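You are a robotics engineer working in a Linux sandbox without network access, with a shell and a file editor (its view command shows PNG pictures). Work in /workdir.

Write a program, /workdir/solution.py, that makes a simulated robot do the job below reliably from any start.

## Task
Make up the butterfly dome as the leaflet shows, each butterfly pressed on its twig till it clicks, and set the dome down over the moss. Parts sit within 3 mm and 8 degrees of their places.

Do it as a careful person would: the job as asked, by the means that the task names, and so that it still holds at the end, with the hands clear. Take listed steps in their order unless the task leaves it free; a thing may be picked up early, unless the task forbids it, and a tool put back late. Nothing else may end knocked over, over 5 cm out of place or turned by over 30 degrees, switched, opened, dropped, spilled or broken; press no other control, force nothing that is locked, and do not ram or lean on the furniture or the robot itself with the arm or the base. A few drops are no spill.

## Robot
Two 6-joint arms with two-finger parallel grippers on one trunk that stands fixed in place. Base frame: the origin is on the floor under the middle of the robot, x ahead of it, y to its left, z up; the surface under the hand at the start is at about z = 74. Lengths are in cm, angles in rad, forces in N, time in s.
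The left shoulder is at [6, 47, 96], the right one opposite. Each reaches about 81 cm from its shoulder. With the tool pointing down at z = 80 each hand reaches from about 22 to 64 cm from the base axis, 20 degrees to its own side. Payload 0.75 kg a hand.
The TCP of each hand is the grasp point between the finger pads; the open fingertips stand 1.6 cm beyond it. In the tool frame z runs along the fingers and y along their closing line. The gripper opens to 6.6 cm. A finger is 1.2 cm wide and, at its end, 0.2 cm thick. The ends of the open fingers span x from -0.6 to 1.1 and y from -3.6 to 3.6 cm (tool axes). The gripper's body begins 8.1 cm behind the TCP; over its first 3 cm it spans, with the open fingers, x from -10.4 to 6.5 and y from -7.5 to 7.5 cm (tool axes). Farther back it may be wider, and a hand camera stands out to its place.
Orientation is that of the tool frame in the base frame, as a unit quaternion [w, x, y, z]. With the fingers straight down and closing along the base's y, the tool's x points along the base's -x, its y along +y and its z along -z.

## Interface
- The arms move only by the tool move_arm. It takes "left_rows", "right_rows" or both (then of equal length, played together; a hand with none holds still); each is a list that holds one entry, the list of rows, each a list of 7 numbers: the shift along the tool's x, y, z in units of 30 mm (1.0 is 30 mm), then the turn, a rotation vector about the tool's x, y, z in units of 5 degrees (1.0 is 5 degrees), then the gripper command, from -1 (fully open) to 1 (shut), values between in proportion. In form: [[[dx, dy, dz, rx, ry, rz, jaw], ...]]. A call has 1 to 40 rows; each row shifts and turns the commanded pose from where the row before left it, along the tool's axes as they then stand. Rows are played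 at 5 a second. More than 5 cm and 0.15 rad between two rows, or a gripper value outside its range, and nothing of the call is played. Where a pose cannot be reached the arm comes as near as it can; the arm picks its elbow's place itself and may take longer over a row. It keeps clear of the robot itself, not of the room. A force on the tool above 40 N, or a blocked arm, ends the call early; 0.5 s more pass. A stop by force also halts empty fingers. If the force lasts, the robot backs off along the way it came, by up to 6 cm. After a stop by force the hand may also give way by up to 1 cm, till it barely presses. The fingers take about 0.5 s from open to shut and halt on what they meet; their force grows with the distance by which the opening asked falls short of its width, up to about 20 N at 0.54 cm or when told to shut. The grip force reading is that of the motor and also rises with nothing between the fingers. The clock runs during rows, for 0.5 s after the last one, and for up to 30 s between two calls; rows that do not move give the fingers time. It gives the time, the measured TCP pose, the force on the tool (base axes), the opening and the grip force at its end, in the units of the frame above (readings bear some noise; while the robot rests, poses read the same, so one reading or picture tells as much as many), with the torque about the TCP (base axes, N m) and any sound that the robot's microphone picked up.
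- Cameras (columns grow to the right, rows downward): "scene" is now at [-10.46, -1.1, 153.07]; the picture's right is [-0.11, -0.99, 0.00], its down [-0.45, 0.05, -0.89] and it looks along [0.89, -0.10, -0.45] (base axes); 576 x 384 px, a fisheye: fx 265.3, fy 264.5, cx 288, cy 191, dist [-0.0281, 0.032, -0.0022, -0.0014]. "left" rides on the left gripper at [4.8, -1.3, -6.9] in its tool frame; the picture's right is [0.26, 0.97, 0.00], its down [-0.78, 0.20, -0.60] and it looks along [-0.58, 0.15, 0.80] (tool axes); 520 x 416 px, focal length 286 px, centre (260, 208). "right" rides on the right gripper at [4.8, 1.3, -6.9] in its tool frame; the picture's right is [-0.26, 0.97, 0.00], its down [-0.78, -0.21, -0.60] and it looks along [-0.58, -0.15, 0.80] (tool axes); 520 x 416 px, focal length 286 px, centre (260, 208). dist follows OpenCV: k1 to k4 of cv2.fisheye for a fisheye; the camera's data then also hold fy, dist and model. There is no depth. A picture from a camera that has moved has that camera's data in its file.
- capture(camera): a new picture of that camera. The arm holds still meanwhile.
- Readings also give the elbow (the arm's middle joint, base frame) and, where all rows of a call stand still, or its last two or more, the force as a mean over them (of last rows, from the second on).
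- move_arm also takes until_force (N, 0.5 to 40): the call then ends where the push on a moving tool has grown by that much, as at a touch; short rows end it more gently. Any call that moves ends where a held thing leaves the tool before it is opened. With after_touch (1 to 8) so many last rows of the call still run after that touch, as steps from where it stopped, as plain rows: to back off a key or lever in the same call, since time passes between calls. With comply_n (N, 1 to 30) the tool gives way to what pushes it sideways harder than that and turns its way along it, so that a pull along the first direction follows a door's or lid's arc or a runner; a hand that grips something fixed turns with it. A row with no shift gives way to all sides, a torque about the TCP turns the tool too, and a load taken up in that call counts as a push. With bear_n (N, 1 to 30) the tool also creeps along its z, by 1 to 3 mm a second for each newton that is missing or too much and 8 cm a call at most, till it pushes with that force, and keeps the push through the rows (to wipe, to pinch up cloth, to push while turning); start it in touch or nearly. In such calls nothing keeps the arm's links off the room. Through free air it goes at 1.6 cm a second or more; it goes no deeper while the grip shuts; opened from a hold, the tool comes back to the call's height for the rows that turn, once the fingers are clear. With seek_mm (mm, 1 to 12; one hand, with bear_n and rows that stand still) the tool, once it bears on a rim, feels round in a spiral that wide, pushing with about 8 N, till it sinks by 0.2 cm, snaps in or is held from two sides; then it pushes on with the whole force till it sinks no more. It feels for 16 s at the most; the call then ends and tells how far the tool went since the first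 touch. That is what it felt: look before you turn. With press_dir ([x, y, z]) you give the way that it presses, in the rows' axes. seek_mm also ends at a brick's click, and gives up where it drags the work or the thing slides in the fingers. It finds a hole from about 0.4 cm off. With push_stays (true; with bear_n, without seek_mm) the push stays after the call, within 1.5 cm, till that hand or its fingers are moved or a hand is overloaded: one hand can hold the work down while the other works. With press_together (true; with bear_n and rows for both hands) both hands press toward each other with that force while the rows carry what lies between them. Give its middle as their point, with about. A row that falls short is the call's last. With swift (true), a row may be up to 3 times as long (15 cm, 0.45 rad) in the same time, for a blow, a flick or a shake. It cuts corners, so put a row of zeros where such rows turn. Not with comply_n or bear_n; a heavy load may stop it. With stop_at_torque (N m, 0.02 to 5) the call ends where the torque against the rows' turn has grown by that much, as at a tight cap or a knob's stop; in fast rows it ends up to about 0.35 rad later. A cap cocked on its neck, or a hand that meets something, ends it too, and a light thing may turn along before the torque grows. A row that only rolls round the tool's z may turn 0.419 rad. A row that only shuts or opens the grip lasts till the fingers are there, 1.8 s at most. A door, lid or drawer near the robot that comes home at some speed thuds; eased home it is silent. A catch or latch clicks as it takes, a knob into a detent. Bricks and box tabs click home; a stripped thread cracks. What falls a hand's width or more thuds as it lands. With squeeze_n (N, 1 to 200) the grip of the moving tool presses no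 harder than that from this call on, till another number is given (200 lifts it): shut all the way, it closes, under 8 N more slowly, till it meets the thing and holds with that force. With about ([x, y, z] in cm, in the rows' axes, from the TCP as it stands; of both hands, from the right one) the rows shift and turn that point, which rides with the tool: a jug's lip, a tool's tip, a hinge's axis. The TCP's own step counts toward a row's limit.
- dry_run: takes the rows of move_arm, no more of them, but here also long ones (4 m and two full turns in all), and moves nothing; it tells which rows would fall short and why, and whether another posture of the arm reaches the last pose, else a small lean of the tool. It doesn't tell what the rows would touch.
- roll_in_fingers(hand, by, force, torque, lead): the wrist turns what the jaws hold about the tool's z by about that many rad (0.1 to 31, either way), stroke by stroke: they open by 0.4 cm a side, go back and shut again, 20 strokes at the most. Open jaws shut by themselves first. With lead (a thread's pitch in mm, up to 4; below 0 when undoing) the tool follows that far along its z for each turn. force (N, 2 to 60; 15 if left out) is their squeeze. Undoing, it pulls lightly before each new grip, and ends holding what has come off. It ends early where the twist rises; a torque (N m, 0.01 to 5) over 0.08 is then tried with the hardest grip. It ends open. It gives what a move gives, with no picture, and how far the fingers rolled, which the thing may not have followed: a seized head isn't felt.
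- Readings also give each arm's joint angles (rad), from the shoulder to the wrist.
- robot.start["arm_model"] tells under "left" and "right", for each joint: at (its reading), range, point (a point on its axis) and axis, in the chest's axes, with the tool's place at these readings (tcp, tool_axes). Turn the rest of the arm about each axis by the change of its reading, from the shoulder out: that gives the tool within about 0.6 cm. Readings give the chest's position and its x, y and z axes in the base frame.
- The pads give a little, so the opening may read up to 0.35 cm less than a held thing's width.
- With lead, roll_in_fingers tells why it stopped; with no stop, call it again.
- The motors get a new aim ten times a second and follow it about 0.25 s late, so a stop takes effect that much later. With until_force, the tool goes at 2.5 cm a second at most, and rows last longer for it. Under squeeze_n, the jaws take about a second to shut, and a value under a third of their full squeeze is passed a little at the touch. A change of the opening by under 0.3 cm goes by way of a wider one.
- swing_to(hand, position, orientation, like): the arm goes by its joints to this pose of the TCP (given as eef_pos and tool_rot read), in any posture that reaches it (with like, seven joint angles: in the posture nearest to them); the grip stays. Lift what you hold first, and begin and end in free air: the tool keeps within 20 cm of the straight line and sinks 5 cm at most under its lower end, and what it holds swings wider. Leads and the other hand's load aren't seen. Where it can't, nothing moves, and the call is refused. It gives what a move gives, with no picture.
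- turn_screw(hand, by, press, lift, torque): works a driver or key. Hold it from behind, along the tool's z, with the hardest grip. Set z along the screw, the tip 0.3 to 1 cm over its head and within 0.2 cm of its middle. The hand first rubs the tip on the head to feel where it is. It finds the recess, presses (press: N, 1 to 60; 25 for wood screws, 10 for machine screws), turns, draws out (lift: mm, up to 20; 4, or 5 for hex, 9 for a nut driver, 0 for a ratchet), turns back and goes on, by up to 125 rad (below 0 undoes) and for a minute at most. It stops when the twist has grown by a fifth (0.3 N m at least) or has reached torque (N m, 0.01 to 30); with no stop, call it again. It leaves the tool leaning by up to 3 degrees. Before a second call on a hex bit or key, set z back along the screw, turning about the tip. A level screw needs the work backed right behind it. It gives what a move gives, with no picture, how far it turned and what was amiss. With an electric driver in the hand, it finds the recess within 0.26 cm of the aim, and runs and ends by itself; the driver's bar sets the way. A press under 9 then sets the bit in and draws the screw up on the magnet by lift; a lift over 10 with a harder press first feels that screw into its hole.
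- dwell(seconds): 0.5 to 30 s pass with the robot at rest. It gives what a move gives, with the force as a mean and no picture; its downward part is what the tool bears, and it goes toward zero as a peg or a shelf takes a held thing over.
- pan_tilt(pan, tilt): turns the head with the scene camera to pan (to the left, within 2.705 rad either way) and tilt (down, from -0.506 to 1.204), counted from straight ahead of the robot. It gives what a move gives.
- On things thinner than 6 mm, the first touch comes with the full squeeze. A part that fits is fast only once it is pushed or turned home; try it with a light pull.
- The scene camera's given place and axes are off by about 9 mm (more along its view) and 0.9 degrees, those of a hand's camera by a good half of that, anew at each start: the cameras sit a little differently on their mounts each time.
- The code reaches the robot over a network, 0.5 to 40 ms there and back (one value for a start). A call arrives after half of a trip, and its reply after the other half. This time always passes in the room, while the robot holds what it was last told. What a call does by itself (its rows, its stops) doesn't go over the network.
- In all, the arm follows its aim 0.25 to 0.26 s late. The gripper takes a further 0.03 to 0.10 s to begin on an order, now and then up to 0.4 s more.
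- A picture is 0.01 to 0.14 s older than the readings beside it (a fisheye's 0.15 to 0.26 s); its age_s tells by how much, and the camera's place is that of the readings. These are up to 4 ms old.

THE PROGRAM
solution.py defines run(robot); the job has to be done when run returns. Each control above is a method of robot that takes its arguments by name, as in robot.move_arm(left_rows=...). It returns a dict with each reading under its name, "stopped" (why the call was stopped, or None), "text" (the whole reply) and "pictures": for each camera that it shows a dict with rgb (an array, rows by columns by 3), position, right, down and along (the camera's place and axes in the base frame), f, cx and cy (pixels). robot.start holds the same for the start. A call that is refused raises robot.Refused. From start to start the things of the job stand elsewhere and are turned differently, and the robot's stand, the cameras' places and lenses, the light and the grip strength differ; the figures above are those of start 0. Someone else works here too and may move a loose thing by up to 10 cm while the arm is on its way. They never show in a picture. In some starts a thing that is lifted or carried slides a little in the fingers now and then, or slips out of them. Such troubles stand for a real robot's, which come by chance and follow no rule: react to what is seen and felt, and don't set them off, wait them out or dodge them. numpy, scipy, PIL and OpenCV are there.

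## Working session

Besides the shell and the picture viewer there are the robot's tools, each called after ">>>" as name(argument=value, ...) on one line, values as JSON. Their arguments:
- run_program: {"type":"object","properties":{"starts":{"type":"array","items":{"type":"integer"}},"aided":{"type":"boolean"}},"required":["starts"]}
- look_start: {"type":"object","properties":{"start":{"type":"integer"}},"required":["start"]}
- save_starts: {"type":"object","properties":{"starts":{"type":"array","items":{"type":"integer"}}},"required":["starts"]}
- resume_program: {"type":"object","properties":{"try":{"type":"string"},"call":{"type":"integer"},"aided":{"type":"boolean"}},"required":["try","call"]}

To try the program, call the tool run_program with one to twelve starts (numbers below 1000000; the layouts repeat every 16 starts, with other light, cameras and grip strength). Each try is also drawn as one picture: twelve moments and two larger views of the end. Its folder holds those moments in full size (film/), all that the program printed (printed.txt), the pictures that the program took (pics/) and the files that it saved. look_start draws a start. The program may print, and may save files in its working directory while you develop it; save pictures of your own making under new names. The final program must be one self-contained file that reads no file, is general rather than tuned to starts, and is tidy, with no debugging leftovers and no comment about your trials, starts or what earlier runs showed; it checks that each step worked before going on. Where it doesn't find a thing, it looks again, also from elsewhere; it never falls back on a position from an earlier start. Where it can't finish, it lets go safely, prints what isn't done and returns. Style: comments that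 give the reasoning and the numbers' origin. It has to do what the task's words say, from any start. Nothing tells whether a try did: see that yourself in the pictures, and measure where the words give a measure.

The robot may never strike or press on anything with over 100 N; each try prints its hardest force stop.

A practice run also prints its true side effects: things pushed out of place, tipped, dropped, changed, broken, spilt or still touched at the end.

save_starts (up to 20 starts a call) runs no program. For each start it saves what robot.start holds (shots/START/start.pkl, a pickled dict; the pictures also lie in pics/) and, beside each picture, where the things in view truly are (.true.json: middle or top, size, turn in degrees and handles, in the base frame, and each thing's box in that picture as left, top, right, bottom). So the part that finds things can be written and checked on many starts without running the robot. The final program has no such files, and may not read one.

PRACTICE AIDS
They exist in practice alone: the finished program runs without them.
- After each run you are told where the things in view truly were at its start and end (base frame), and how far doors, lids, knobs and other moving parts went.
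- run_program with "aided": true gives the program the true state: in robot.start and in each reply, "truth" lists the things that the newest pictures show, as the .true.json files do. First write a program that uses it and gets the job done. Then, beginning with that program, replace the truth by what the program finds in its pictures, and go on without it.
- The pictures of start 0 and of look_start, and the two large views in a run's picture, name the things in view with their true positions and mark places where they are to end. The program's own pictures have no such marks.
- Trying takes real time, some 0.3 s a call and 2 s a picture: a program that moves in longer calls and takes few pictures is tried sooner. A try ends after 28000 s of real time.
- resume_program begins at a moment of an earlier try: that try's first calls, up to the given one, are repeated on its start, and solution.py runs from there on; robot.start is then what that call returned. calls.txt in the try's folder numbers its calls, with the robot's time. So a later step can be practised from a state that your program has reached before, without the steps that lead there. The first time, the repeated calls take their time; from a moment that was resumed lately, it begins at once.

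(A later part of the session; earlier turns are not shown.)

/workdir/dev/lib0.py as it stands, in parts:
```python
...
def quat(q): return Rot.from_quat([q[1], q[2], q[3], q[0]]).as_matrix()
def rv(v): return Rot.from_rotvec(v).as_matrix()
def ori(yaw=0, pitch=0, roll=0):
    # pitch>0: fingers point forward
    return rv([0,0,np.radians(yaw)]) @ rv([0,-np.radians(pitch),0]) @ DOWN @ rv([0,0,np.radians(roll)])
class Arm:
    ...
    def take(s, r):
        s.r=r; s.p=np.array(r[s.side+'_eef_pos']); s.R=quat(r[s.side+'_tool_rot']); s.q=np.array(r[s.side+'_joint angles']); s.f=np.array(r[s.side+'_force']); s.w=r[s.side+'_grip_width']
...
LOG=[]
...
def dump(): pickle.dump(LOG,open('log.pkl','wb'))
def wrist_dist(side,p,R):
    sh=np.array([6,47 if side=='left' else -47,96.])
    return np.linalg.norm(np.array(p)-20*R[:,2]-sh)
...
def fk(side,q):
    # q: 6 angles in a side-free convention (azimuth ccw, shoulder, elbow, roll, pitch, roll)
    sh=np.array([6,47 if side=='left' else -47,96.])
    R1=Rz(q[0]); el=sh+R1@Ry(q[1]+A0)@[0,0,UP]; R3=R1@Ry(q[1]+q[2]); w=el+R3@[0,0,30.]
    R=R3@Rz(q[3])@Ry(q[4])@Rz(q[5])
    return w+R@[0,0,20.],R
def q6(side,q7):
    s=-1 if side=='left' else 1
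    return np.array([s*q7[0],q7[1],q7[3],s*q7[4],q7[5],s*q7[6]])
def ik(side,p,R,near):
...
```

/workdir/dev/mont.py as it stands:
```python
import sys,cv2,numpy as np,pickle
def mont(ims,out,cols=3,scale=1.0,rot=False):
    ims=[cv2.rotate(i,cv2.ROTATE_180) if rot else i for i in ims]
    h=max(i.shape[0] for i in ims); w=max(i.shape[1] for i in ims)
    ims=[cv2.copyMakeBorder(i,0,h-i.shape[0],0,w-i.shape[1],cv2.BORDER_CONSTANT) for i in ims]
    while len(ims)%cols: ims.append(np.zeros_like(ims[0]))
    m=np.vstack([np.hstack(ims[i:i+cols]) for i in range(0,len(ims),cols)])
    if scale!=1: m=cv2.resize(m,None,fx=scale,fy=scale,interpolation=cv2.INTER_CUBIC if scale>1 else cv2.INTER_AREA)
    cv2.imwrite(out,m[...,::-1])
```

```bash
cd /workdir; cat >> dev/lib0.py <<'E'
def jac(side,q):
    p,R=fk(side,q); Jm=np.zeros((6,6))
    for j in range(6):
        d=np.zeros(6); d[j]=1e-5; p1,R1=fk(side,q+d); Jm[:3,j]=(p1-p)/1e-5/100; Jm[3:,j]=Rot.from_matrix(R1@R.T).as_rotvec()/1e-5
    return Jm
E
cat > tmp/t.py <<'E'
import sys; sys.path.insert(0,'dev')
from lib0 import *
L=pickle.load(open(f'runs/006_start10/log.pkl','rb'))
side='left'
def get(l):
    rd=l['r']; q=q6(side,rd[side+'_joint angles']); qm=ik(side,np.array(rd[side+'_eef_pos']),quat(rd[side+'_tool_rot']),q)
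    return ik(side,l['cp'],l['cR'],q)-qm, jac(side,q).T@np.r_[rd[side+'_force'],rd[side+'_wrist_torque']]
for j in range(6):
    W=np.array([get(l) for l in L if l['tag']==j])
    print('e',j,' '.join('%4d'%round(1000*w[0][j]) for w in W))
    print('t  ',' '.join('%4.1f'%(-w[1][j]*(1 if j<3 else 10)) for w in W), np.polyfit(W[:,0,j],-W[:,1,j],1),np.corrcoef(W[:,0,j],-W[:,1,j])[0,1].round(2))
E
python3 tmp/t.py
```

```text
e 0    4    2    4    5    5    4    1    1    3    4   -1   -1    0    0   -4   -4   -1   -3   -3   -3   -2   -3   -1   -4   -2   -2   -1   -3   -2   -1    3    4    2    3    2    3    1    2    1    3
t    0.2  0.2 -0.2 -0.3 -0.5  0.0 -0.5  0.6 -0.2  0.4 -0.0 -0.1  0.3  0.2 -0.0 -0.3 -0.0 -0.2 -0.2  0.1 -0.0  0.0  0.3 -0.3 -0.2 -0.3 -0.3 -0.1  0.3  0.1  0.2  0.4  0.4  0.2 -0.2  0.2 -0.2  0.6  0.3  0.1 [21.99  0.01] 0.21
e 1   -1    1    3    0    2    1    5    0    4    2   -2   -6  -10  -13  -18  -21  -25  -28  -31  -34  -35  -33  -30  -32  -33  -32  -34  -37  -40  -34  -30  -23  -19  -16  -12   -9   -4   -2    3    2
t    2.1 -1.4  0.1 -0.6  1.1 -0.5  1.8  0.4  1.3  0.5  0.4 -1.1 -0.7 -0.0 -1.3  0.7 -1.5 -1.5 -2.4 -0.8 -2.5 -2.0 -0.3 -1.4 -1.9 -0.1 -2.6 -3.2 -3.4 -1.5 -0.7 -1.2  0.5 -0.0 -1.7  0.3  1.8 -0.4  1.3  0.6 [66.85  0.49] 0.74
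e 2    6   12    7   10   13   11   14   16   20   10    7   17   17   10   15   10    6   14   10    6   11    5   13   13   10    6    7    2    2   15   15   11   11    8   16   10    7    6   11   12
t    2.1  0.9  1.8  0.3  0.9 -2.6  0.8  2.0  2.1  2.4 -3.3 -4.0 -2.8 -2.1 -2.6 -3.5 -2.5 -1.6 -3.4 -1.2 -3.9 -0.5 -3.9 -2.7 -0.0 -3.7 -2.3 -2.1 -3.7 -1.1  2.5  2.7  1.2  2.4  1.7  1.1  2.7 -2.3  1.5  2.8 [92.42 -1.58] 0.16
e 3    5    6    0    4    8   -1    4    5    9    5    1   -1    1   -3    0   -4    3   -2    1   -3    1   -3   -1   -2    1   -3    2   -1   -6   -3    3    4   -3    1    5    0    4    4    6    2
t   -0.2  1.8  0.6  0.9 -0.1  1.5 -1.0  2.7  0.5  2.1 -0.7 -1.1 -1.5  0.2 -0.3 -0.9 -0.5  0.4 -0.2 -0.2 -0.8 -1.1  0.4  0.7 -1.0 -1.1 -0.2  0.9 -1.1 -1.2 -0.9  0.0 -0.2 -0.0  0.1  0.7 -0.6  1.9  0.9  0.6 [12.24 -0.01] 0.43
e 4   -6  -16  -12   -8   -4   -7   -3   -2   -9   -5   -9  -13  -13  -10  -15  -21  -17  -18  -16  -23  -19  -23  -10  -13  -11  -15  -19  -16  -22   -7  -15  -12   -7   -3   -9   -5   -7   -4   -5   -3
t   -12.9 -20.3 -7.1 -11.8  6.5  6.0 10.4 16.3 -6.4  5.7 -3.4 -18.7 -22.3  1.6 -20.2 -12.0 -0.6 -8.0 -7.0 -2.4 -4.9 -2.7 15.7 13.9 11.4 -0.2 -4.7  4.3 -18.5 11.1 -10.8  3.6  2.4 14.0 -6.3 10.2 -0.6  2.0 -4.0  1.7 [85.13  0.79] 0.49
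e 5   -4    0   -2    3   -2    2   -4    1    0    1   -1   -5    3   -2   -1   -3   -7    0   -4   -3   -7    0   -4    4    1   -3    1    0   -8    4    6   -1    3    5    9   11    6    4    1    5
t   -0.5 -0.5 -0.6 -0.4 -0.7 -0.6 -0.6 -0.3  0.1 -0.4 -0.3 -0.4  0.2  0.5  0.2  0.4  0.6  0.2 -0.6 -0.3 -0.7 -0.2 -0.6  0.3 -0.6 -0.8 -0.4 -0.8 -0.6 -0.0 -0.3 -0.1 -0.3  0.9  1.2  0.2  0.0 -0.4  0.3  0.5 [ 5.36 -0.02] 0.46
```

```bash
cd /workdir
cat > dev/lib1.py <<'E'
# exploration library with calibration
from scipy.optimize import least_squares
HOLES=np.array([[5.2,0,0],[0,0,0],[-4.5,0,0],[2.7,3.1,0],[2.7,-3.1,0],[-1.9,3.4,0],[-1.9,-3.4,0]])
def rings(rgb):
    f=cv2.GaussianBlur(rgb.astype(np.float32),(0,0),0.7)
    r,g,b=f[...,0],f[...,1],f[...,2]
    m=((g-r)/(g+r+8)>0.06)&((g-b)/(g+b+8)>0.25)
    cs,h=cv2.findContours(m.astype(np.uint8),cv2.RETR_CCOMP,cv2.CHAIN_APPROX_NONE)
    out=[]
    for c,hh in zip(cs,h[0]):
        if hh[3]<0 or len(c)<20 or cv2.contourArea(cs[hh[3]])<1500: continue
        e=cv2.fitEllipse(c); a=cv2.contourArea(c)
        if a>0.9*np.pi*e[1][0]*e[1][1]/4 and a>40: out.append(e[0])
    return np.array(out)
def T4(p,R): T=np.eye(4); T[:3,:3]=R; T[:3,3]=p; return T
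def camT(p): return T4(p['position'],Rot.from_matrix(np.array([p['right'],p['down'],p['along']]).T).as_matrix())
def proj(T,X): x=(X-T[:3,3])@T[:3,:3]; return x[...,:2]/x[...,2:]*285.9+[259.5,207.5]
def rays(T,uv): uv=np.atleast_2d(uv); return np.c_[(uv-[259.5,207.5])/285.9,np.ones(len(uv))]@T[:3,:3].T
def onplane(T,uv,z): d=rays(T,uv); return T[:3,3]+d*((z-T[2,3])/d[:,2:])
inv=np.linalg.inv
def _rows(s,p,R,step=2.5,turn=0.12):
    p0,R0=s.cp.copy(),s.cR.copy(); d=np.array(p)-p0; w=Rot.from_matrix(R0.T@R).as_rotvec()
    n=max(1,int(np.ceil(max(np.linalg.norm(d)/step,np.linalg.norm(w)/turn)))); out=[]
    for k in range(1,n+1):
        t=np.round(s.cR.T@(p0+d*k/n-s.cp),2); a=np.round(Rot.from_matrix(s.cR.T@R0@rv(w*k/n)).as_rotvec(),3)
        s.cp=s.cp+s.cR@t; s.cR=s.cR@rv(a); out.append([float(x) for x in (*t/3,*np.degrees(a)/5,s.jaw)])
    return out
class CArm(Arm):
    def __init__(s,robot,side):
        super().__init__(robot,side); s.M0=inv(T4(s.p,s.R))@camT(robot.start['pictures'][side]); s.x=np.zeros(15); s.obs=[]
    def go(s,p,R=None,step=2.5,turn=0.12,hold=0,**kw):
        R=s.cR if R is None else R
        if wrist_dist(s.side,p,R)>60.2: print('UNREACH',p); return
        rows=_rows(s,p,R,step,turn)+[[0,0,0,0,0,0,s.jaw]]*hold
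        for i in range(0,len(rows),40):
            r=s.robot.move_arm(**{s.side+'_rows':[rows[i:i+40]]},**kw); s.take(r)
            if r['stopped']: print('STOPPED',r['stopped']); break
        if 'sound' in r['text'] or 'heard' in r['text']: print([l for l in r['text'].split('\n') if 'sound' in l or 'heard' in l])
        return r
    def corr(s,q,x=None):
        x=s.x if x is None else x
        return T4(x[12:],np.eye(3))@T4(*fk(s.side,q+x[:6]))@inv(T4(*fk(s.side,q)))
    def mount(s,x=None):
        x=s.x if x is None else x
        return T4(s.M0[:3,3]+x[9:12],s.M0[:3,:3]@rv(x[6:9]))
    def cam(s,q,C,x=None): return s.corr(q,x)@C@inv(s.M0)@s.mount(x)
    def true(s): return s.corr(q6(s.side,s.q))@T4(s.p,s.R)
    def snap(s,tag=''):
        r=snap(s.robot,s.side,tag); p=r['pictures'][s.side]; r['q']=q6(s.side,s.q); r['C']=camT(p); r['T']=s.cam(r['q'],r['C']); r['rgb']=p['rgb']; r['w']=s.w; r['tool']=r['T']@inv(s.mount()); r['read']=s.r; return r
    def calib(s,B):
        r=s.snap('cal'); uv=rings(r['rgb']); X=onplane(r['T'],uv,B[2]); best=None
        for i in range(len(X)):
            for j in range(7):
                D=np.linalg.norm((X-X[i]+HOLES[j])[:,None]-HOLES[None],axis=2); sc=np.minimum(D.min(1),1.5).sum()
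                if best is None or sc<best[0]: best=(sc,D)
        D=best[1]; ok=D.min(1)<1.2
        if ok.sum()<6: print('few rings'); return
        s.obs.append((r['q'],r['C'],HOLES[D.argmin(1)[ok]]+B,uv[ok]))
        sd=np.r_[.01,.01,.01,.04,.04,.04,[.006]*3,[.3]*3,[.3]*3]
        f=least_squares(lambda x:np.r_[np.concatenate([(proj(s.cam(q,C,x),X)-uv).ravel() for q,C,X,uv in s.obs])/.4,x/sd],s.x); s.x=f.x
        print(s.side,np.degrees(s.x[:9]),s.x[9:],'rms',f.fun[:-15].std()*.4)
    def toread(s,p,R):
        T=T4(p,R); Q=T
        for _ in range(3): Q=inv(s.corr(ik(s.side,Q[:3,3],Q[:3,:3],q6(s.side,s.q))))@T
        return Q[:3,3],Q[:3,:3]
    def tgo(s,p,R,servo=0,**kw):
        P,Q=s.toread(np.array(p,float),R); r=s.go(P,Q,**kw)
        for _ in range(servo):
            if np.linalg.norm(P-s.p)<.12: break
            r=s.go(s.cp+.6*(P-s.p),Q)
        return r
    def az(s,p): return np.degrees(np.arctan2(p[1]-(47 if s.side=='left' else -47),p[0]-6))
    def calibrate(s,B):
        sg=1 if s.side=='left' else -1
        for dy,pit,dist in ((0,20,27),(35,15,21),(-25,25,20),(10,5,19),(5,30,22)):
            for pit in range(pit,50,3):
                Rm=ori(s.az(B)+sg*dy,pit); p=B-Rm@np.array([-0.2,0.1*sg,0.97])*dist-Rm@s.M0[:3,3]
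                if wrist_dist(s.side,p,Rm)<58.5: break
            s.tgo(p,Rm,hold=2); s.calib(B)
    def grip(s,w,**kw):
        s.jaw=float(np.clip(1-2*w/6.6,-1,1)); return s.go(s.cp,hold=5,**kw)
def thing(r,name): return [t for t in r['truth'] if t['name']==name]
E
cat > dev/e6.py <<'E'
def run(robot):
    L=CArm(robot,'left'); R=CArm(robot,'right')
    B=np.array(thing(robot.start,'mossy base')[0]['centre']); B[2]=77.5
    R.go([25,-35,108],ori(0)); L.calibrate(B); L.go([25,20,100],ori(-30)); R.calibrate(B); R.go([22,-25,100],ori(40,10))
    print(robot.dry_run(left_rows=[[[0,0,1,0,0,0,-1]]]))
    def both(tag):
        a=L.snap(tag); b=R.snap(tag); a['other']=b['tool']; b['other']=a['tool']
    # gripper portraits
    P=np.array([32,5,93.])
    def watch(A,P,yaw,pit,dist):
        Rm=ori(yaw,pit); M=A.mount(); A.tgo(P-Rm@(M[:3,3]+dist*M[:3,:3]@[0,-.3,.95]),Rm,hold=2)
    L.tgo(P,ori(-50,0),servo=2)
    for w in (6.6,5,3.5,2,0):
        L.grip(w); print(w,L.w,L.r['left_grasp_force']); L.snap('open')
    L.grip(6.6)
    watch(R,P+[0,0,5],60,60,24)
    for yaw in (0,-40,-85,-130):
        L.tgo(P,ori(yaw,0),hold=2); b=R.snap('grip'); b['other']=L.true()
    R.go([22,-25,100],ori(40,10))
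    for name,p,z in (('long',B+[-10.5,16,0],83),('short',B+[-4.5,16,0],80),('toad',[31.2,19.3,0],78.5),('crystal',[53.9,2.9,0],78.6)):
        p=np.array([p[0],p[1],z]); Rm=ori(L.az(p),30); p=p-Rm@[0,0,.8]
        L.grip(5); L.tgo(p+[0,0,12],Rm); L.tgo(p+[0,0,3],Rm,hold=1); L.snap(name+' above'); L.tgo(p,Rm,step=.7,servo=3); L.snap(name+' at')
        L.grip(0,squeeze_n=12); print(name,L.w,L.r['left_grasp_force']); L.snap(name+' shut')
        L.tgo(p+[0,0,5],Rm,step=.5); L.tgo(p+[0,0,13],Rm)
        L.tgo(P,ori(-45,30),servo=2); watch(R,P-[0,0,2.5],55,60,13); both(name+' held'); print(L.w)
        watch(R,P-[0,0,2.5],55,35,15); both(name+' held')
        R.go([22,-25,100],ori(40,10))
        h=B+HOLES[dict(long=4,short=6,toad=1,crystal=0)[name]]; h[2]=z+2.4; Rm=ori(L.az(h),30); h=h-Rm@[0,0,.8]
        L.tgo(h+[0,0,10],Rm); L.tgo(h+[0,0,1.5],Rm,step=1,servo=3); L.snap(name+' over'); L.tgo(h+[0,0,.2],Rm,step=.3,servo=3); L.snap(name+' over')
        z0=L.true()[2,3]
        r=L.go(L.cp,hold=3,bear_n=6,seek_mm=4,press_dir=[float(v) for v in L.cR.T@[0,0,-1]]); print(name,'seek',z0-h[2],L.true()[:3,3]-h,[l for l in r['text'].split('\n') if not l.startswith(('left','right','chest','head'))])
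        L.cp,L.cR=L.p.copy(),L.R.copy(); r=L.snap(name+' in')
        L.grip(4); L.go(L.cp+[0,0,10],step=1); print('after',L.p-L.cp); r=L.snap(name+' left'); print([t for t in r['truth'] if t['name'].startswith(name)])
    dump()
E
cat dev/lib0.py dev/lib1.py dev/e6.py > solution.py
```

```text
(no output)
```

>>> run_program(starts=[8], aided=true)

```text
start 8: the program ran to its end; ended at 289 s after 198 calls; force stops 0; side effects: none; picture: runs/008_start8/film.png
truly, at the start (base frame, cm): toadstool middle [54.1, 18.5, 77.2], turned -19.0 degrees; toadstool middle [31.2, 19.3, 77.2], turned -179.0 degrees; long twig middle [29.0, 14.5, 79.9], turned -90.0 degrees; long twig middle [41.0, 14.5, 79.9], turned -90.0 degrees; short twig middle [47.0, 14.5, 78.2], turned -90.0 degrees; short twig middle [35.0, 14.5, 78.2], turned -90.0 degrees; clear dome middle [46.8, -21.5, 83.3], turned -90.0 degrees; blue butterfly middle [35.1, -16.5, 77.0], turned -90.0 degrees; orange butterfly middle [27.6, -25.0, 77.0], turned -90.0 degrees; yellow butterfly middle [27.6, -16.5, 77.0], turned -90.0 degrees; pink butterfly middle [35.1, -25.0, 77.0], turned -90.0 degrees; mossy base middle [39.5, -1.5, 76.3], turned -90.0 degrees; butterfly dome project board middle [38.5, -1.5, 75.3], turned -90.0 degrees; butterfly dome leaflet middle [70.1, 8.7, 87.3], turned -86.0 degrees
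truly, at the end (base frame, cm): toadstool middle [54.1, 18.5, 77.2], turned -19.0 degrees; toadstool middle [31.2, 19.3, 77.2], turned -179.0 degrees; crystal point middle [44.9, -2.0, 80.2], turned 158.0 degrees; long twig middle [45.8, 9.7, 75.7], turned 56.0 degrees; long twig middle [41.0, 14.5, 79.9], turned -90.0 degrees; short twig middle [47.0, 14.5, 78.2], turned -90.0 degrees; short twig middle [38.0, -5.4, 80.5], turned -91.0 degrees; clear dome middle [46.8, -21.5, 83.3], turned -90.0 degrees; blue butterfly middle [35.1, -16.5, 77.0], turned -90.0 degrees; orange butterfly middle [27.6, -25.0, 77.0], turned -90.0 degrees; yellow butterfly middle [27.6, -16.5, 77.0], turned -90.0 degrees; pink butterfly middle [35.1, -25.0, 77.0], turned -90.0 degrees; mossy base middle [39.7, -1.4, 76.3], turned -90.0 degrees; butterfly dome project board middle [38.5, -1.5, 75.3], turned -90.0 degrees; butterfly dome leaflet middle [70.1, 8.7, 87.3], turned -86.0 degrees
ntre': [38.5, -1.5, 75.3], 'size': [66.0, 32.0, 2.7], 'yaw': -90.0, 'tilt': 0, 'foot_top_z': [74.0, 76.7]}, {'name': 'mossy base', 'centre': [39.5, -1.5, 76.3], 'size': [15.7, 15.7, 2.4], 'yaw': -90.0, 'tilt': 0, 'foot_top_z': [75.1, 77.5]}], 'pictures': {}}
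6.6 6.62 0.1
5 5.0 0.1
3.5 3.49 0.0
2 1.99 0.0
0 0.02 22.5
long 1.12 11.6
1.12
STOPPED stopped in row 4 (left hand): it sank and bears again, or is held from two sides; the commanded pose is now the measured one
long seek 0.28820135045168627 [ 0.27 -0.43 -1.12] ['time: 109.3', 'the left tool went since the first touch: [0.19, -0.26, -0.97]', 'stopped in row 4 (left hand): it sank and bears again, or is held from two sides; the commanded pose is now the measured one']
['heard: thud']
after [-0.06  0.15 -1.8 ]
[{'name': 'long twig', 'centre': [38.1, -0.2, 78.1], 'size': [1.3, 1.3, 9.4], 'yaw': 49.0, 'tilt': 90, 'foot_top_z': [77.3, 78.9]}, {'name': 'long twig', 'centre': [41.0, 14.5, 79.9], 'size': [1.3, 1.3, 9.4], 'yaw': -90.0, 'tilt': 0, 'foot_top_z': [75.2, 84.6]}]
short 1.13 10.4
1.13
STOPPED stopped in row 4 (left hand): it sank and bears again, or is held from two sides; the commanded pose is now the measured one
short seek 0.22428189610292293 [ 0.19 -0.3  -0.68] ['time: 156.6', 'the left tool went since the first touch: [0.01, -0.02, -0.52]', 'stopped in row 4 (left hand): it sank and bears again, or is held from two sides; the commanded pose is now the measured one']
after [-0.17  0.31 -1.6 ]
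[{'name': 'short twig', 'centre': [47.0, 14.5, 78.2], 'size': [1.3, 1.3, 6.0], 'yaw': -90.0, 'tilt': 0, 'foot_top_z': [75.2, 81.2]}, {'name': 'short twig', 'centre': [37.9, -5.5, 80.5], 'size': [1.3, 1.3, 6.0], 'yaw': -91.0, 'tilt': 0, 'foot_top_z': [77.5, 83.5]}]
toad 0.0 12.8
0.0
toad seek 1.0519432582511286 [ 0.56  0.35 -2.24] ['time: 224.8', 'the left tool went since the first touch: [0.62, 0.59, -1.25]']
after [-0.47  0.58 -2.86]
[{'name': 'toadstool', 'centre': [54.1, 18.5, 77.2], 'size': [2.5, 2.5, 4.2], 'yaw': -19.0, 'tilt': 0, 'foot_top_z': [75.1, 79.3]}, {'name': 'toadstool', 'centre': [31.2, 19.3, 77.2], 'size': [2.5, 2.5, 4.2], 'yaw': -179.0, 'tilt': 0, 'foot_top_z': [75.1, 79.3]}]
crystal 1.69 11.0
1.7
crystal seek -0.02980236692816618 [ 0.28 -0.22 -0.88] ['time: 285.0', 'the left tool went since the first touch: [0.28, -0.18, -0.85]']
after [-0.45  0.82 -3.25]
[{'name': 'crystal point', 'centre': [44.9, -2.0, 80.2], 'size': [1.6, 1.9, 5.4], 'yaw': 158.0, 'tilt': 0, 'foot_top_z': [77.5, 82.9]}]
```

```bash
cd /workdir; head -11 runs/008_start8/printed.txt | cut -c1-330; python3 -c "
import sys; sys.path.insert(0,'dev')
from mont import *
L=pickle.load(open('runs/008_start8/log.pkl','rb'))
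print([(i,l['tag'],l['cam'][0]) for i,l in enumerate(L) if i>9])
mont([L[i]['rgb'] for i in (19,20,21,22,23,25,26,27,28)],'tmp/a.png',3,1.1,True)
"
```

```text
left [0.27 0.26 0.21 2.66 2.11 0.12 0.03 0.05 0.03] [ 0.01  0.07  0.05  0.06  0.04 -0.05] rms 0.05331272953895025
left [-0.09  0.24  0.1   3.24  1.83 -0.48  0.4   0.19  0.1 ] [ 0.46  0.09 -0.02  0.2  -0.21 -0.03] rms 0.12171408979125709
left [-0.13  0.14 -0.02  3.04  2.42 -0.45  0.41  0.05 -0.03] [ 0.56  0.24  0.02  0.44 -0.45 -0.04] rms 0.12577599943437692
left [-0.16  0.07  0.1   3.04  2.37 -0.47  0.36  0.08 -0.01] [ 0.55  0.24 -0.03  0.47 -0.49 -0.09] rms 0.11364315171280528
left [-0.19  0.09  0.12  2.98  2.56 -0.45  0.12  0.01 -0.06] [ 0.66  0.26 -0.08  0.6  -0.58 -0.12] rms 0.110132819881825
right [-0.44  0.68  0.13  0.56  0.1  -0.76  0.1   0.05  0.04] [-0.19 -0.18  0.22  0.3   0.09 -0.15] rms 0.13283741278367375
right [-0.69  0.46  0.1   0.91  1.24 -1.21 -0.21  0.2   0.11] [-0.69 -0.13  0.36  0.27  0.02 -0.14] rms 0.07696091290138712
right [-0.48  0.11 -0.07  0.96  1.89 -1.04 -0.29  0.04 -0.01] [-0.6  -0.13  0.57  0.5   0.11 -0.27] rms 0.1336654292284865
few rings
right [-0.28 -0.1   0.28  0.62  1.42 -0.66  0.09  0.2   0.15] [-0.73 -0.33  0.69  0.39  0.05 -0.21] rms 0.1946077776346661
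{'stopped': None, 'text': 'every row is in reach', 'every row is in reach': '', 'truth': [{'name': 'toadstool', 'centre': [54.1, 18.5, 77.2], 'size': [2.5, 2.5, 4.2], 'yaw': -19.0, 'tilt': 0, 'foot_top_z': [75.1, 79.3]}, {'name': 'toadstool', 'centre': [31.2, 19.3, 77.2], 'size': [2.5, 2.5, 4.2], 'yaw': -179.0, 'tilt': 0, 'foot_
[(10, 'open', 'l'), (11, 'open', 'l'), (12, 'open', 'l'), (13, 'open', 'l'), (14, 'open', 'l'), (15, 'grip', 'r'), (16, 'grip', 'r'), (17, 'grip', 'r'), (18, 'grip', 'r'), (19, 'long above', 'l'), (20, 'long at', 'l'), (21, 'long shut', 'l'), (22, 'long held', 'l'), (23, 'long held', 'r'), (24, 'long held', 'l'), (25, 'long held', 'r'), (26, 'long over', 'l'), (27, 'long over', 'l'), (28, 'long in', 'l'), (29, 'long left', 'l'), (30, 'short above', 'l'), (31, 'short at', 'l'), (32, 'short shut', 'l'), (33, 'short held', 'l'), (34, 'short held', 'r'), (35, 'short held', 'l'), (36, 'short held', 'r'), (37, 'short over', 'l'), (38, 'short over', 'l'), (39, 'short in', 'l'), (40, 'short left', 'l'), (41, 'toad above', 'l'), (42, 'toad at', 'l'), (43, 'toad shut', 'l'), (44, 'toad held', 'l'), (45, 'toad held', 'r'), (46, 'toad held', 'l'), (47, 'toad held', 'r'), (48, 'toad over', 'l'), (49, 'toad over', 'l'), (50, 'toad in', 'l'), (51, 'toad left', 'l'), (52, 'crystal above', 'l'), (53, 'crystal at', 'l'), (54, 'crystal shut', 'l'), (55, 'crystal held', 'l'), (56, 'crystal held', 'r'), (57, 'crystal held', 'l'), (58, 'crystal held', 'r'), (59, 'crystal over', 'l'), (60, 'crystal over', 'l'), (61, 'crystal in', 'l'), (62, 'crystal left', 'l')]
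```

View /workdir/tmp/a.png

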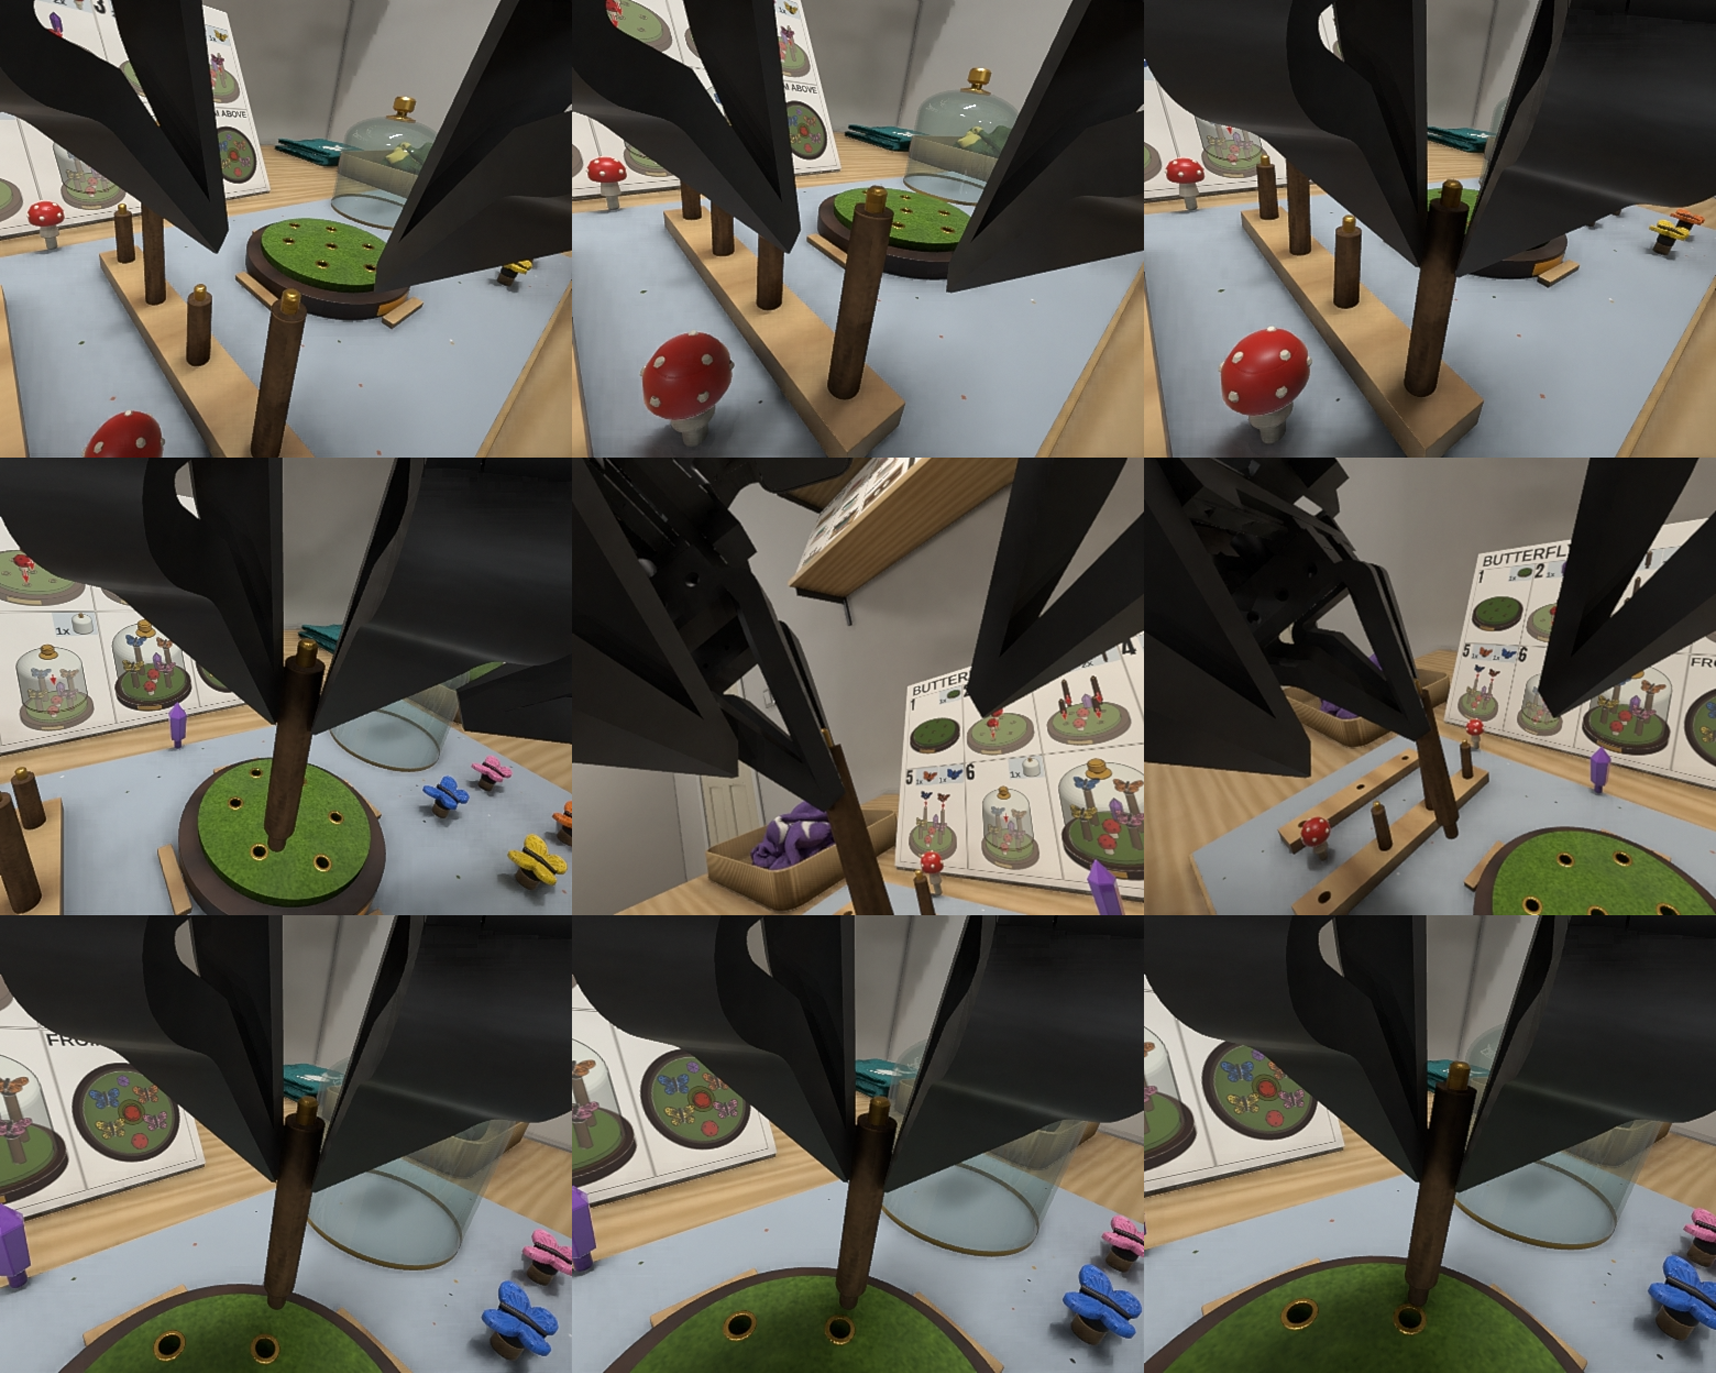

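```bash
cd /workdir; python3 -c "
import sys; sys.path.insert(0,'dev')
from mont import *
L=pickle.load(open('runs/008_start8/log.pkl','rb'))
mont([L[i]['rgb'] for i in (16,18,36,38,41,42,53,55,58)],'tmp/a.png',3,1.1,True)
for i in (41,42,43): print(L[i]['tool'][:3,3],L[i]['read']['left_force'],L[i]['read']['left_joint angles'])
"
```

```text
[31.71444231 19.92294613 83.38637715] [0.3, -2.1, 3.7] [0.827, 0.105, 0.0, 2.419, -0.342, 0.047, 0.393]
[31.86194671 19.91649023 82.34940744] [-1.6, -0.2, 2.7] [0.826, 0.141, 0.0, 2.417, -0.546, 0.019, 0.59]
[31.74765441 19.89421511 82.2232626 ] [-0.6, 0.3, 0.8] [0.827, 0.145, 0.0, 2.419, -0.565, 0.016, 0.614]
```

View /workdir/tmp/a.png

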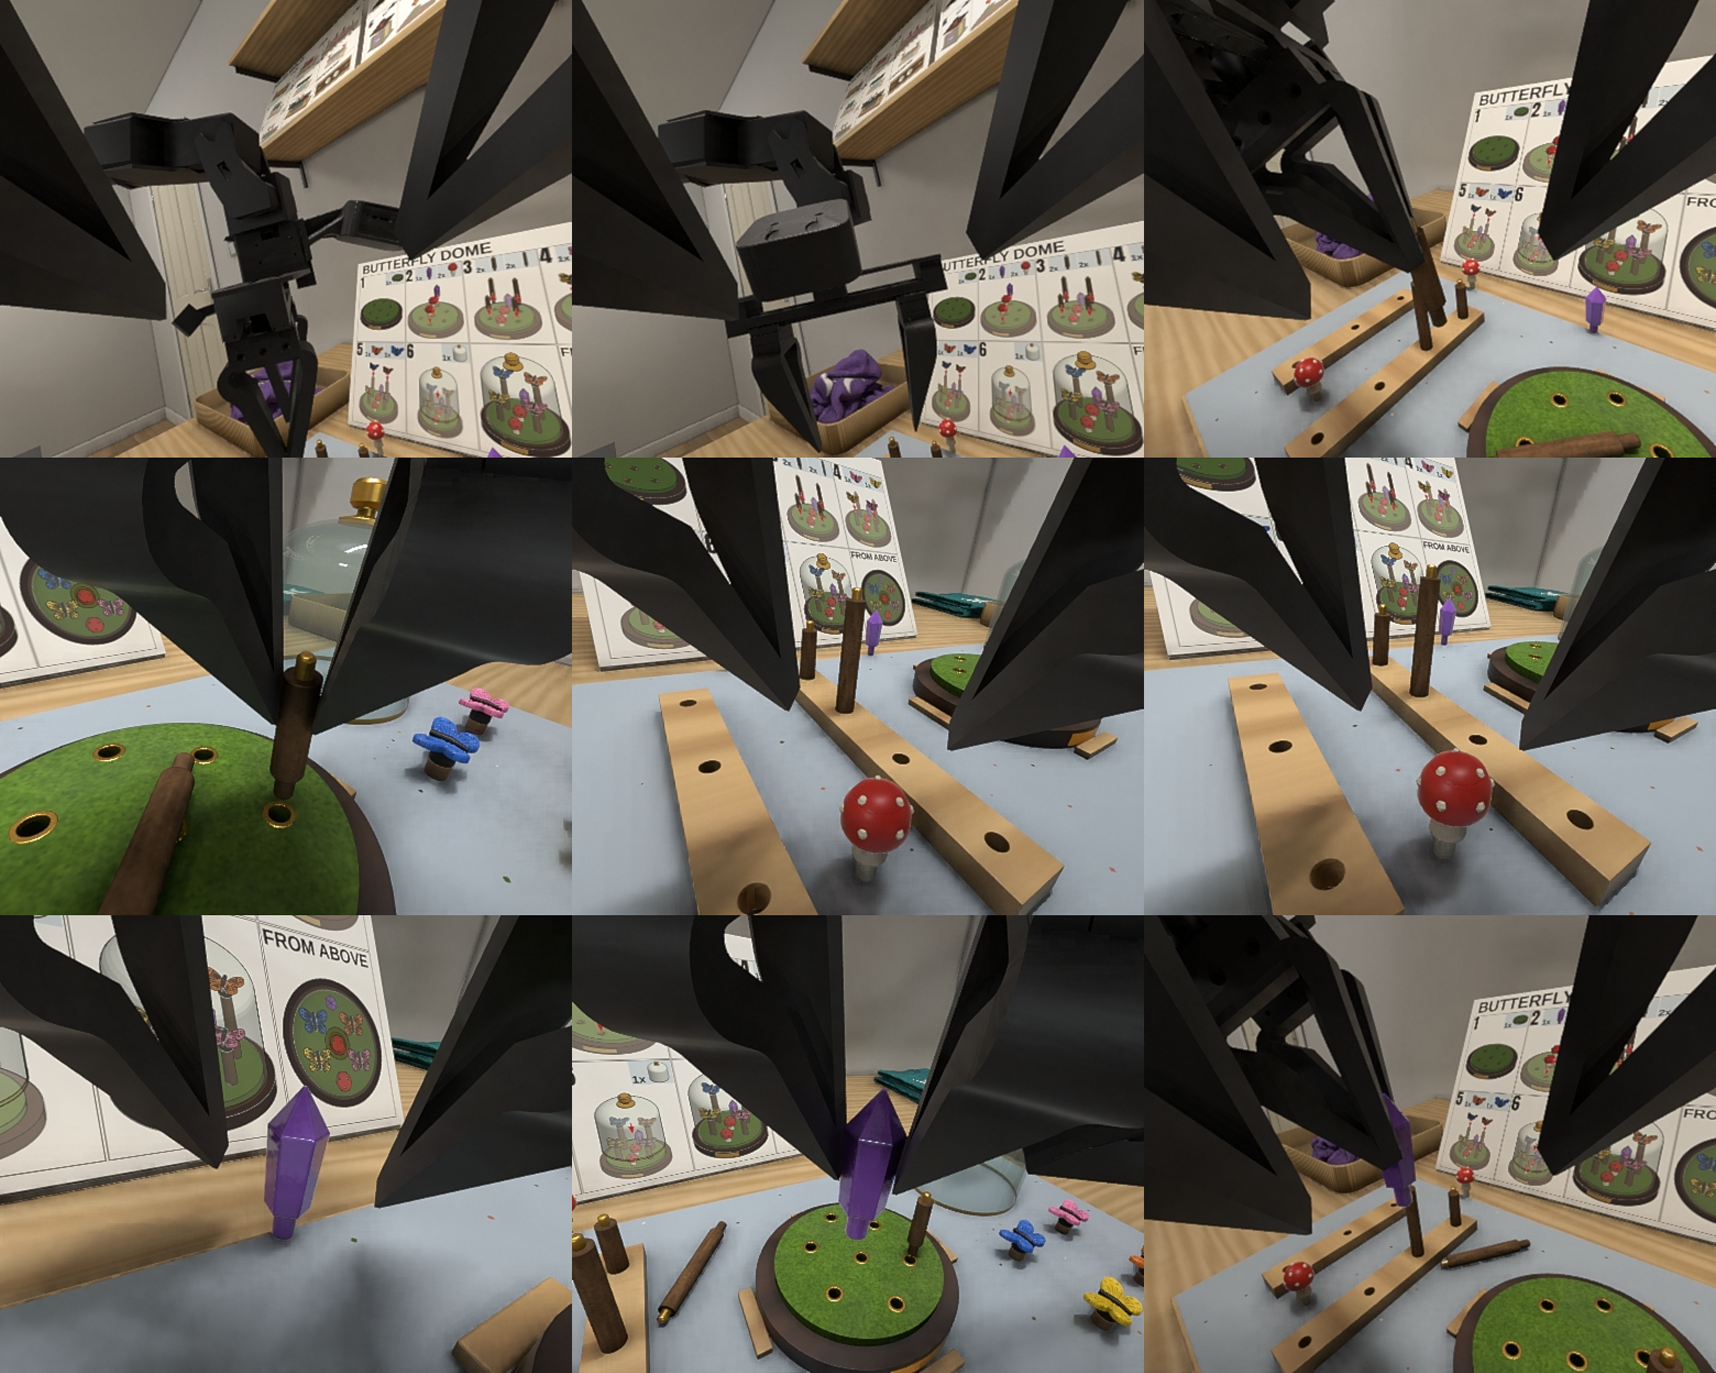

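```bash
cd /workdir; cat > dev/e7.py <<'E'
def extra(r): return [l for l in r['text'].split('\n') if not l.startswith(('left_','right_','chest','head ','time','left joints','right joints'))]
def run(robot):
    L=CArm(robot,'left'); R=CArm(robot,'right')
    B=np.array(thing(robot.start,'mossy base')[0]['centre']); B[2]=77.5
    R.go([25,-35,108],ori(0)); L.calibrate(B); L.go([30,20,100],ori(-30))
    def dry(A,poses):
        cp,cR=A.cp.copy(),A.cR.copy(); rows=[]
        for p,Rm in poses: rows+=_rows(A,p,Rm,100,3)
        A.cp,A.cR=cp,cR; return robot.dry_run(**{A.side+'_rows':[rows]})['text']
    print(dry(L,[([x,19,79],ori(-47,30)) for x in range(40,28,-1)])[:700])
    for z in (76,80,84):
        for yaw,pit in ((0,0),(-90,0),(-90,40)):
            print(z,yaw,pit,dry(L,[([x,10,z],ori(yaw,pit)) for x in np.arange(35,15.1,-.5)])[:130].split('\n')[0])
    R.calibrate(B); R.go([22,-25,100],ori(40,10))
    def both(tag):
        a=L.snap(tag); b=R.snap(tag); a['other']=b['tool']; b['other']=a['tool']
    def watch(A,P,yaw,pit,dist):
        Rm=ori(yaw,pit); M=A.mount(); A.tgo(P-Rm@(M[:3,3]+dist*M[:3,:3]@[0,-.25,.97]),Rm,hold=2)
    P=np.array([36,-3,91.])
    p=B+[-4.4,-15,0]; p[2]=77.4; Rm=ori(0,20); p=p-Rm@[0,0,.8]
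    R.grip(6); R.tgo(p+[-2,0,16],Rm); R.tgo(p+[0,0,3],Rm,hold=1); R.snap('above'); R.tgo(p,Rm,step=.7,servo=3); R.snap('at')
    R.grip(0,squeeze_n=12); print(R.w,R.r['right_grasp_force']); R.snap('shut')
    print(extra(R.tgo(p+[0,0,5],Rm,step=.5))); R.snap('lifted'); R.tgo(p+[-2,0,13],Rm)
    R.tgo(P,ori(60,20),servo=2); watch(L,P,-60,60,13); both('held')
    R.tgo(P,ori(90,50),servo=2); both('held')
    R.tgo(P,ori(90,90),servo=2); both('held'); print(R.w)
    L.go([25,30,105],ori(-30))
    R.tgo(P,ori(60,20)); R.tgo([30,-8,79],ori(80,20),step=1.5); print(extra(R.grip(6.6))); R.tgo([32,-8,86],ori(80,20)); r=R.snap('dropped'); print(thing(r,'blue butterfly'))
    p=B+[-4.4,-23.5,0]
    for yaw,pit in ((0,-30),(45,-20),(90,-30),(90,10),(90,45),(45,20)):
        watch(R,p,yaw,pit,13.5); R.snap('pink')
    R.tgo([33,-25,100],ori(30,20))
    K=np.array([46.8,-21.5,90.8])
    watch(R,K-[0,0,7],30,25,25); R.snap('dome'); watch(R,K,30,50,14); R.snap('dome')
    Rm=ori(35,35); p=K-Rm@[0,0,.6]; R.tgo(p+[0,0,4],Rm); R.snap('dome'); R.tgo(p,Rm,step=.7,servo=3); R.snap('dome at'); R.grip(0,squeeze_n=200); print(R.w); R.snap('dome shut')
    print(extra(R.tgo(p+[0,0,14],Rm,step=1))); R.snap('dome up'); p[:2]=B[:2]-(Rm@[0,0,.6])[:2]; R.tgo(p+[0,0,14],Rm,servo=2); watch(L,B+[0,0,6],-50,25,27); both('dome over'); print(thing(LOG[-1],'clear dome'))
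    R.tgo(p+[0,0,4],Rm,servo=2,step=1); both('dome low'); print(thing(LOG[-1],'clear dome'))
    R.tgo(p+[0,0,0.5],Rm,step=.3); both('dome down'); print(thing(LOG[-1],'clear dome')); R.grip(5); R.tgo(p+[0,0,8],Rm); both('end');  print(thing(LOG[-1],'clear dome'))
    dump()
E
cat dev/lib0.py dev/lib1.py dev/e7.py > solution.py
```

```text
(no output)
```

>>> run_program(starts=[8], aided=true)

```text
start 8: the program ran to its end; ended at 118 s after 112 calls; force stops 0; side effects: none; picture: runs/009_start8/film.png
truly, at the start (base frame, cm): toadstool middle [54.1, 18.5, 77.2], turned -19.0 degrees; toadstool middle [31.2, 19.3, 77.2], turned -179.0 degrees; long twig middle [29.0, 14.5, 79.9], turned -90.0 degrees; long twig middle [41.0, 14.5, 79.9], turned -90.0 degrees; short twig middle [47.0, 14.5, 78.2], turned -90.0 degrees; short twig middle [35.0, 14.5, 78.2], turned -90.0 degrees; clear dome middle [46.8, -21.5, 83.3], turned -90.0 degrees; blue butterfly middle [35.1, -16.5, 77.0], turned -90.0 degrees; orange butterfly middle [27.6, -25.0, 77.0], turned -90.0 degrees; yellow butterfly middle [27.6, -16.5, 77.0], turned -90.0 degrees; pink butterfly middle [35.1, -25.0, 77.0], turned -90.0 degrees; mossy base middle [39.5, -1.5, 76.3], turned -90.0 degrees; butterfly dome project board middle [38.5, -1.5, 75.3], turned -90.0 degrees; butterfly dome leaflet middle [70.1, 8.7, 87.3], turned -86.0 degrees
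truly, at the end (base frame, cm): toadstool middle [54.1, 18.5, 77.2], turned -19.0 degrees; toadstool middle [31.2, 19.3, 77.2], turned -179.0 degrees; crystal point middle [53.9, 2.9, 77.8], turned 147.0 degrees; long twig middle [29.0, 14.5, 79.9], turned -90.0 degrees; long twig middle [41.0, 14.5, 79.9], turned -90.0 degrees; short twig middle [47.0, 14.5, 78.2], turned -90.0 degrees; short twig middle [35.0, 14.5, 78.2], turned -90.0 degrees; clear dome middle [42.9, -16.1, 83.6], turned -53.0 degrees; blue butterfly middle [30.2, -6.9, 76.0], turned -11.0 degrees; orange butterfly middle [27.5, -25.0, 77.0], turned -90.0 degrees; yellow butterfly middle [27.5, -16.5, 77.0], turned -90.0 degrees; pink butterfly middle [35.0, -25.0, 77.0], turned -90.0 degrees; mossy base middle [39.4, -1.3, 76.3], turned -90.0 degrees; butterfly dome project board middle [38.5, -1.5, 75.3], turned -90.0 degrees; butterfly dome leaflet middle [70.1, 8.7, 87.3], turned -86.0 degrees
 reaches the last pose)
76 0 0 left hand would fall short: row 32, 33, 34, 35, 36, 37, 38, 39, 40 (row 32: the arm would meet the robot's body; short by 0.8 cm a
76 -90 0 left hand would fall short: row 25, 26, 27, 28, 29, 30, 31, 32, 33, 34, 35, 36, 37, 38, 39, 40 (row 25: the arm would meet the rob
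76 -90 40 left hand would fall short: row 22, 23, 24, 25, 26, 27, 28, 29, 30, 31, 32, 33, 34, 35, 36, 37, 38, 39, 40 (row 22: the arm would 
80 0 0 left hand would fall short: row 34, 35, 36, 37, 38, 39, 40 (row 34: the arm would meet the robot's body; short by 0.8 cm and 0.0 r
80 -90 0 left hand would fall short: row 26, 27, 28, 29, 30, 31, 32, 33, 34, 35, 36, 37, 38, 39, 40 (row 26: the arm would meet the robot's
80 -90 40 left hand would fall short: row 25, 26, 27, 28, 29, 30, 31, 32, 33, 34, 35, 36, 37, 38, 39, 40 (row 25: the arm would meet the rob
84 0 0 left hand would fall short: row 35, 36, 37, 38, 39, 40 (row 35: the arm would meet the robot's body; short by 0.5 cm and 0.0 rad; 
84 -90 0 left hand would fall short: row 30, 31, 32, 33, 34, 35, 36, 37, 38, 39, 40 (row 30: the arm would meet the robot's body; short by 
84 -90 40 left hand would fall short: row 29, 30, 31, 32, 33, 34, 35, 36, 37, 38, 39, 40 (row 29: the arm would meet the robot's body; short
right [-0.47  0.68  0.13  0.65  0.07 -0.83  0.1   0.06  0.04] [-0.18 -0.2   0.22  0.3   0.08 -0.15] rms 0.14957560696047537
right [-0.66  0.41  0.12  0.89  1.21 -1.14 -0.21  0.25  0.16] [-0.68 -0.17  0.38  0.26 -0.   -0.16] rms 0.10683137004313908
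right [-0.51  0.   -0.03  1.01  1.88 -1.08 -0.22  0.05  0.01] [-0.6  -0.16  0.6   0.48  0.12 -0.29] rms 0.13330697644626022
few rings
right [-0.41  0.   -0.19  0.95  1.95 -0.95 -0.15  0.16  0.1 ] [-0.56 -0.19  0.76  0.51  0.   -0.23] rms 0.14467941214897062
3.67 9.9
[]
3.62
[]
[{'name': 'blue butterfly', 'centre': [30.2, -6.9, 76.0], 'size': [4.1, 2.9, 1.8], 'yaw': -11.0, 'tilt': 0, 'foot_top_z': [75.1, 76.9]}]
0.01
[]
[{'name': 'clear dome', 'centre': [42.9, -16.1, 83.6], 'size': [14.2, 14.2, 16.5], 'yaw': -53.0, 'tilt': 2, 'foot_top_z': [75.1, 92.2]}]
[{'name': 'clear dome', 'centre': [42.9, -16.1, 83.6], 'size': [14.2, 14.2, 16.5], 'yaw': -53.0, 'tilt': 2, 'foot_top_z': [75.1, 92.2]}]
[{'name': 'clear dome', 'centre': [42.9, -16.1, 83.6], 'size': [14.2, 14.2, 16.5], 'yaw': -53.0, 'tilt': 2, 'foot_top_z': [75.1, 92.2]}]
[{'name': 'clear dome', 'centre': [42.9, -16.1, 83.6], 'size': [14.2, 14.2, 16.5], 'yaw': -53.0, 'tilt': 2, 'foot_top_z': [75.1, 92.2]}]
```

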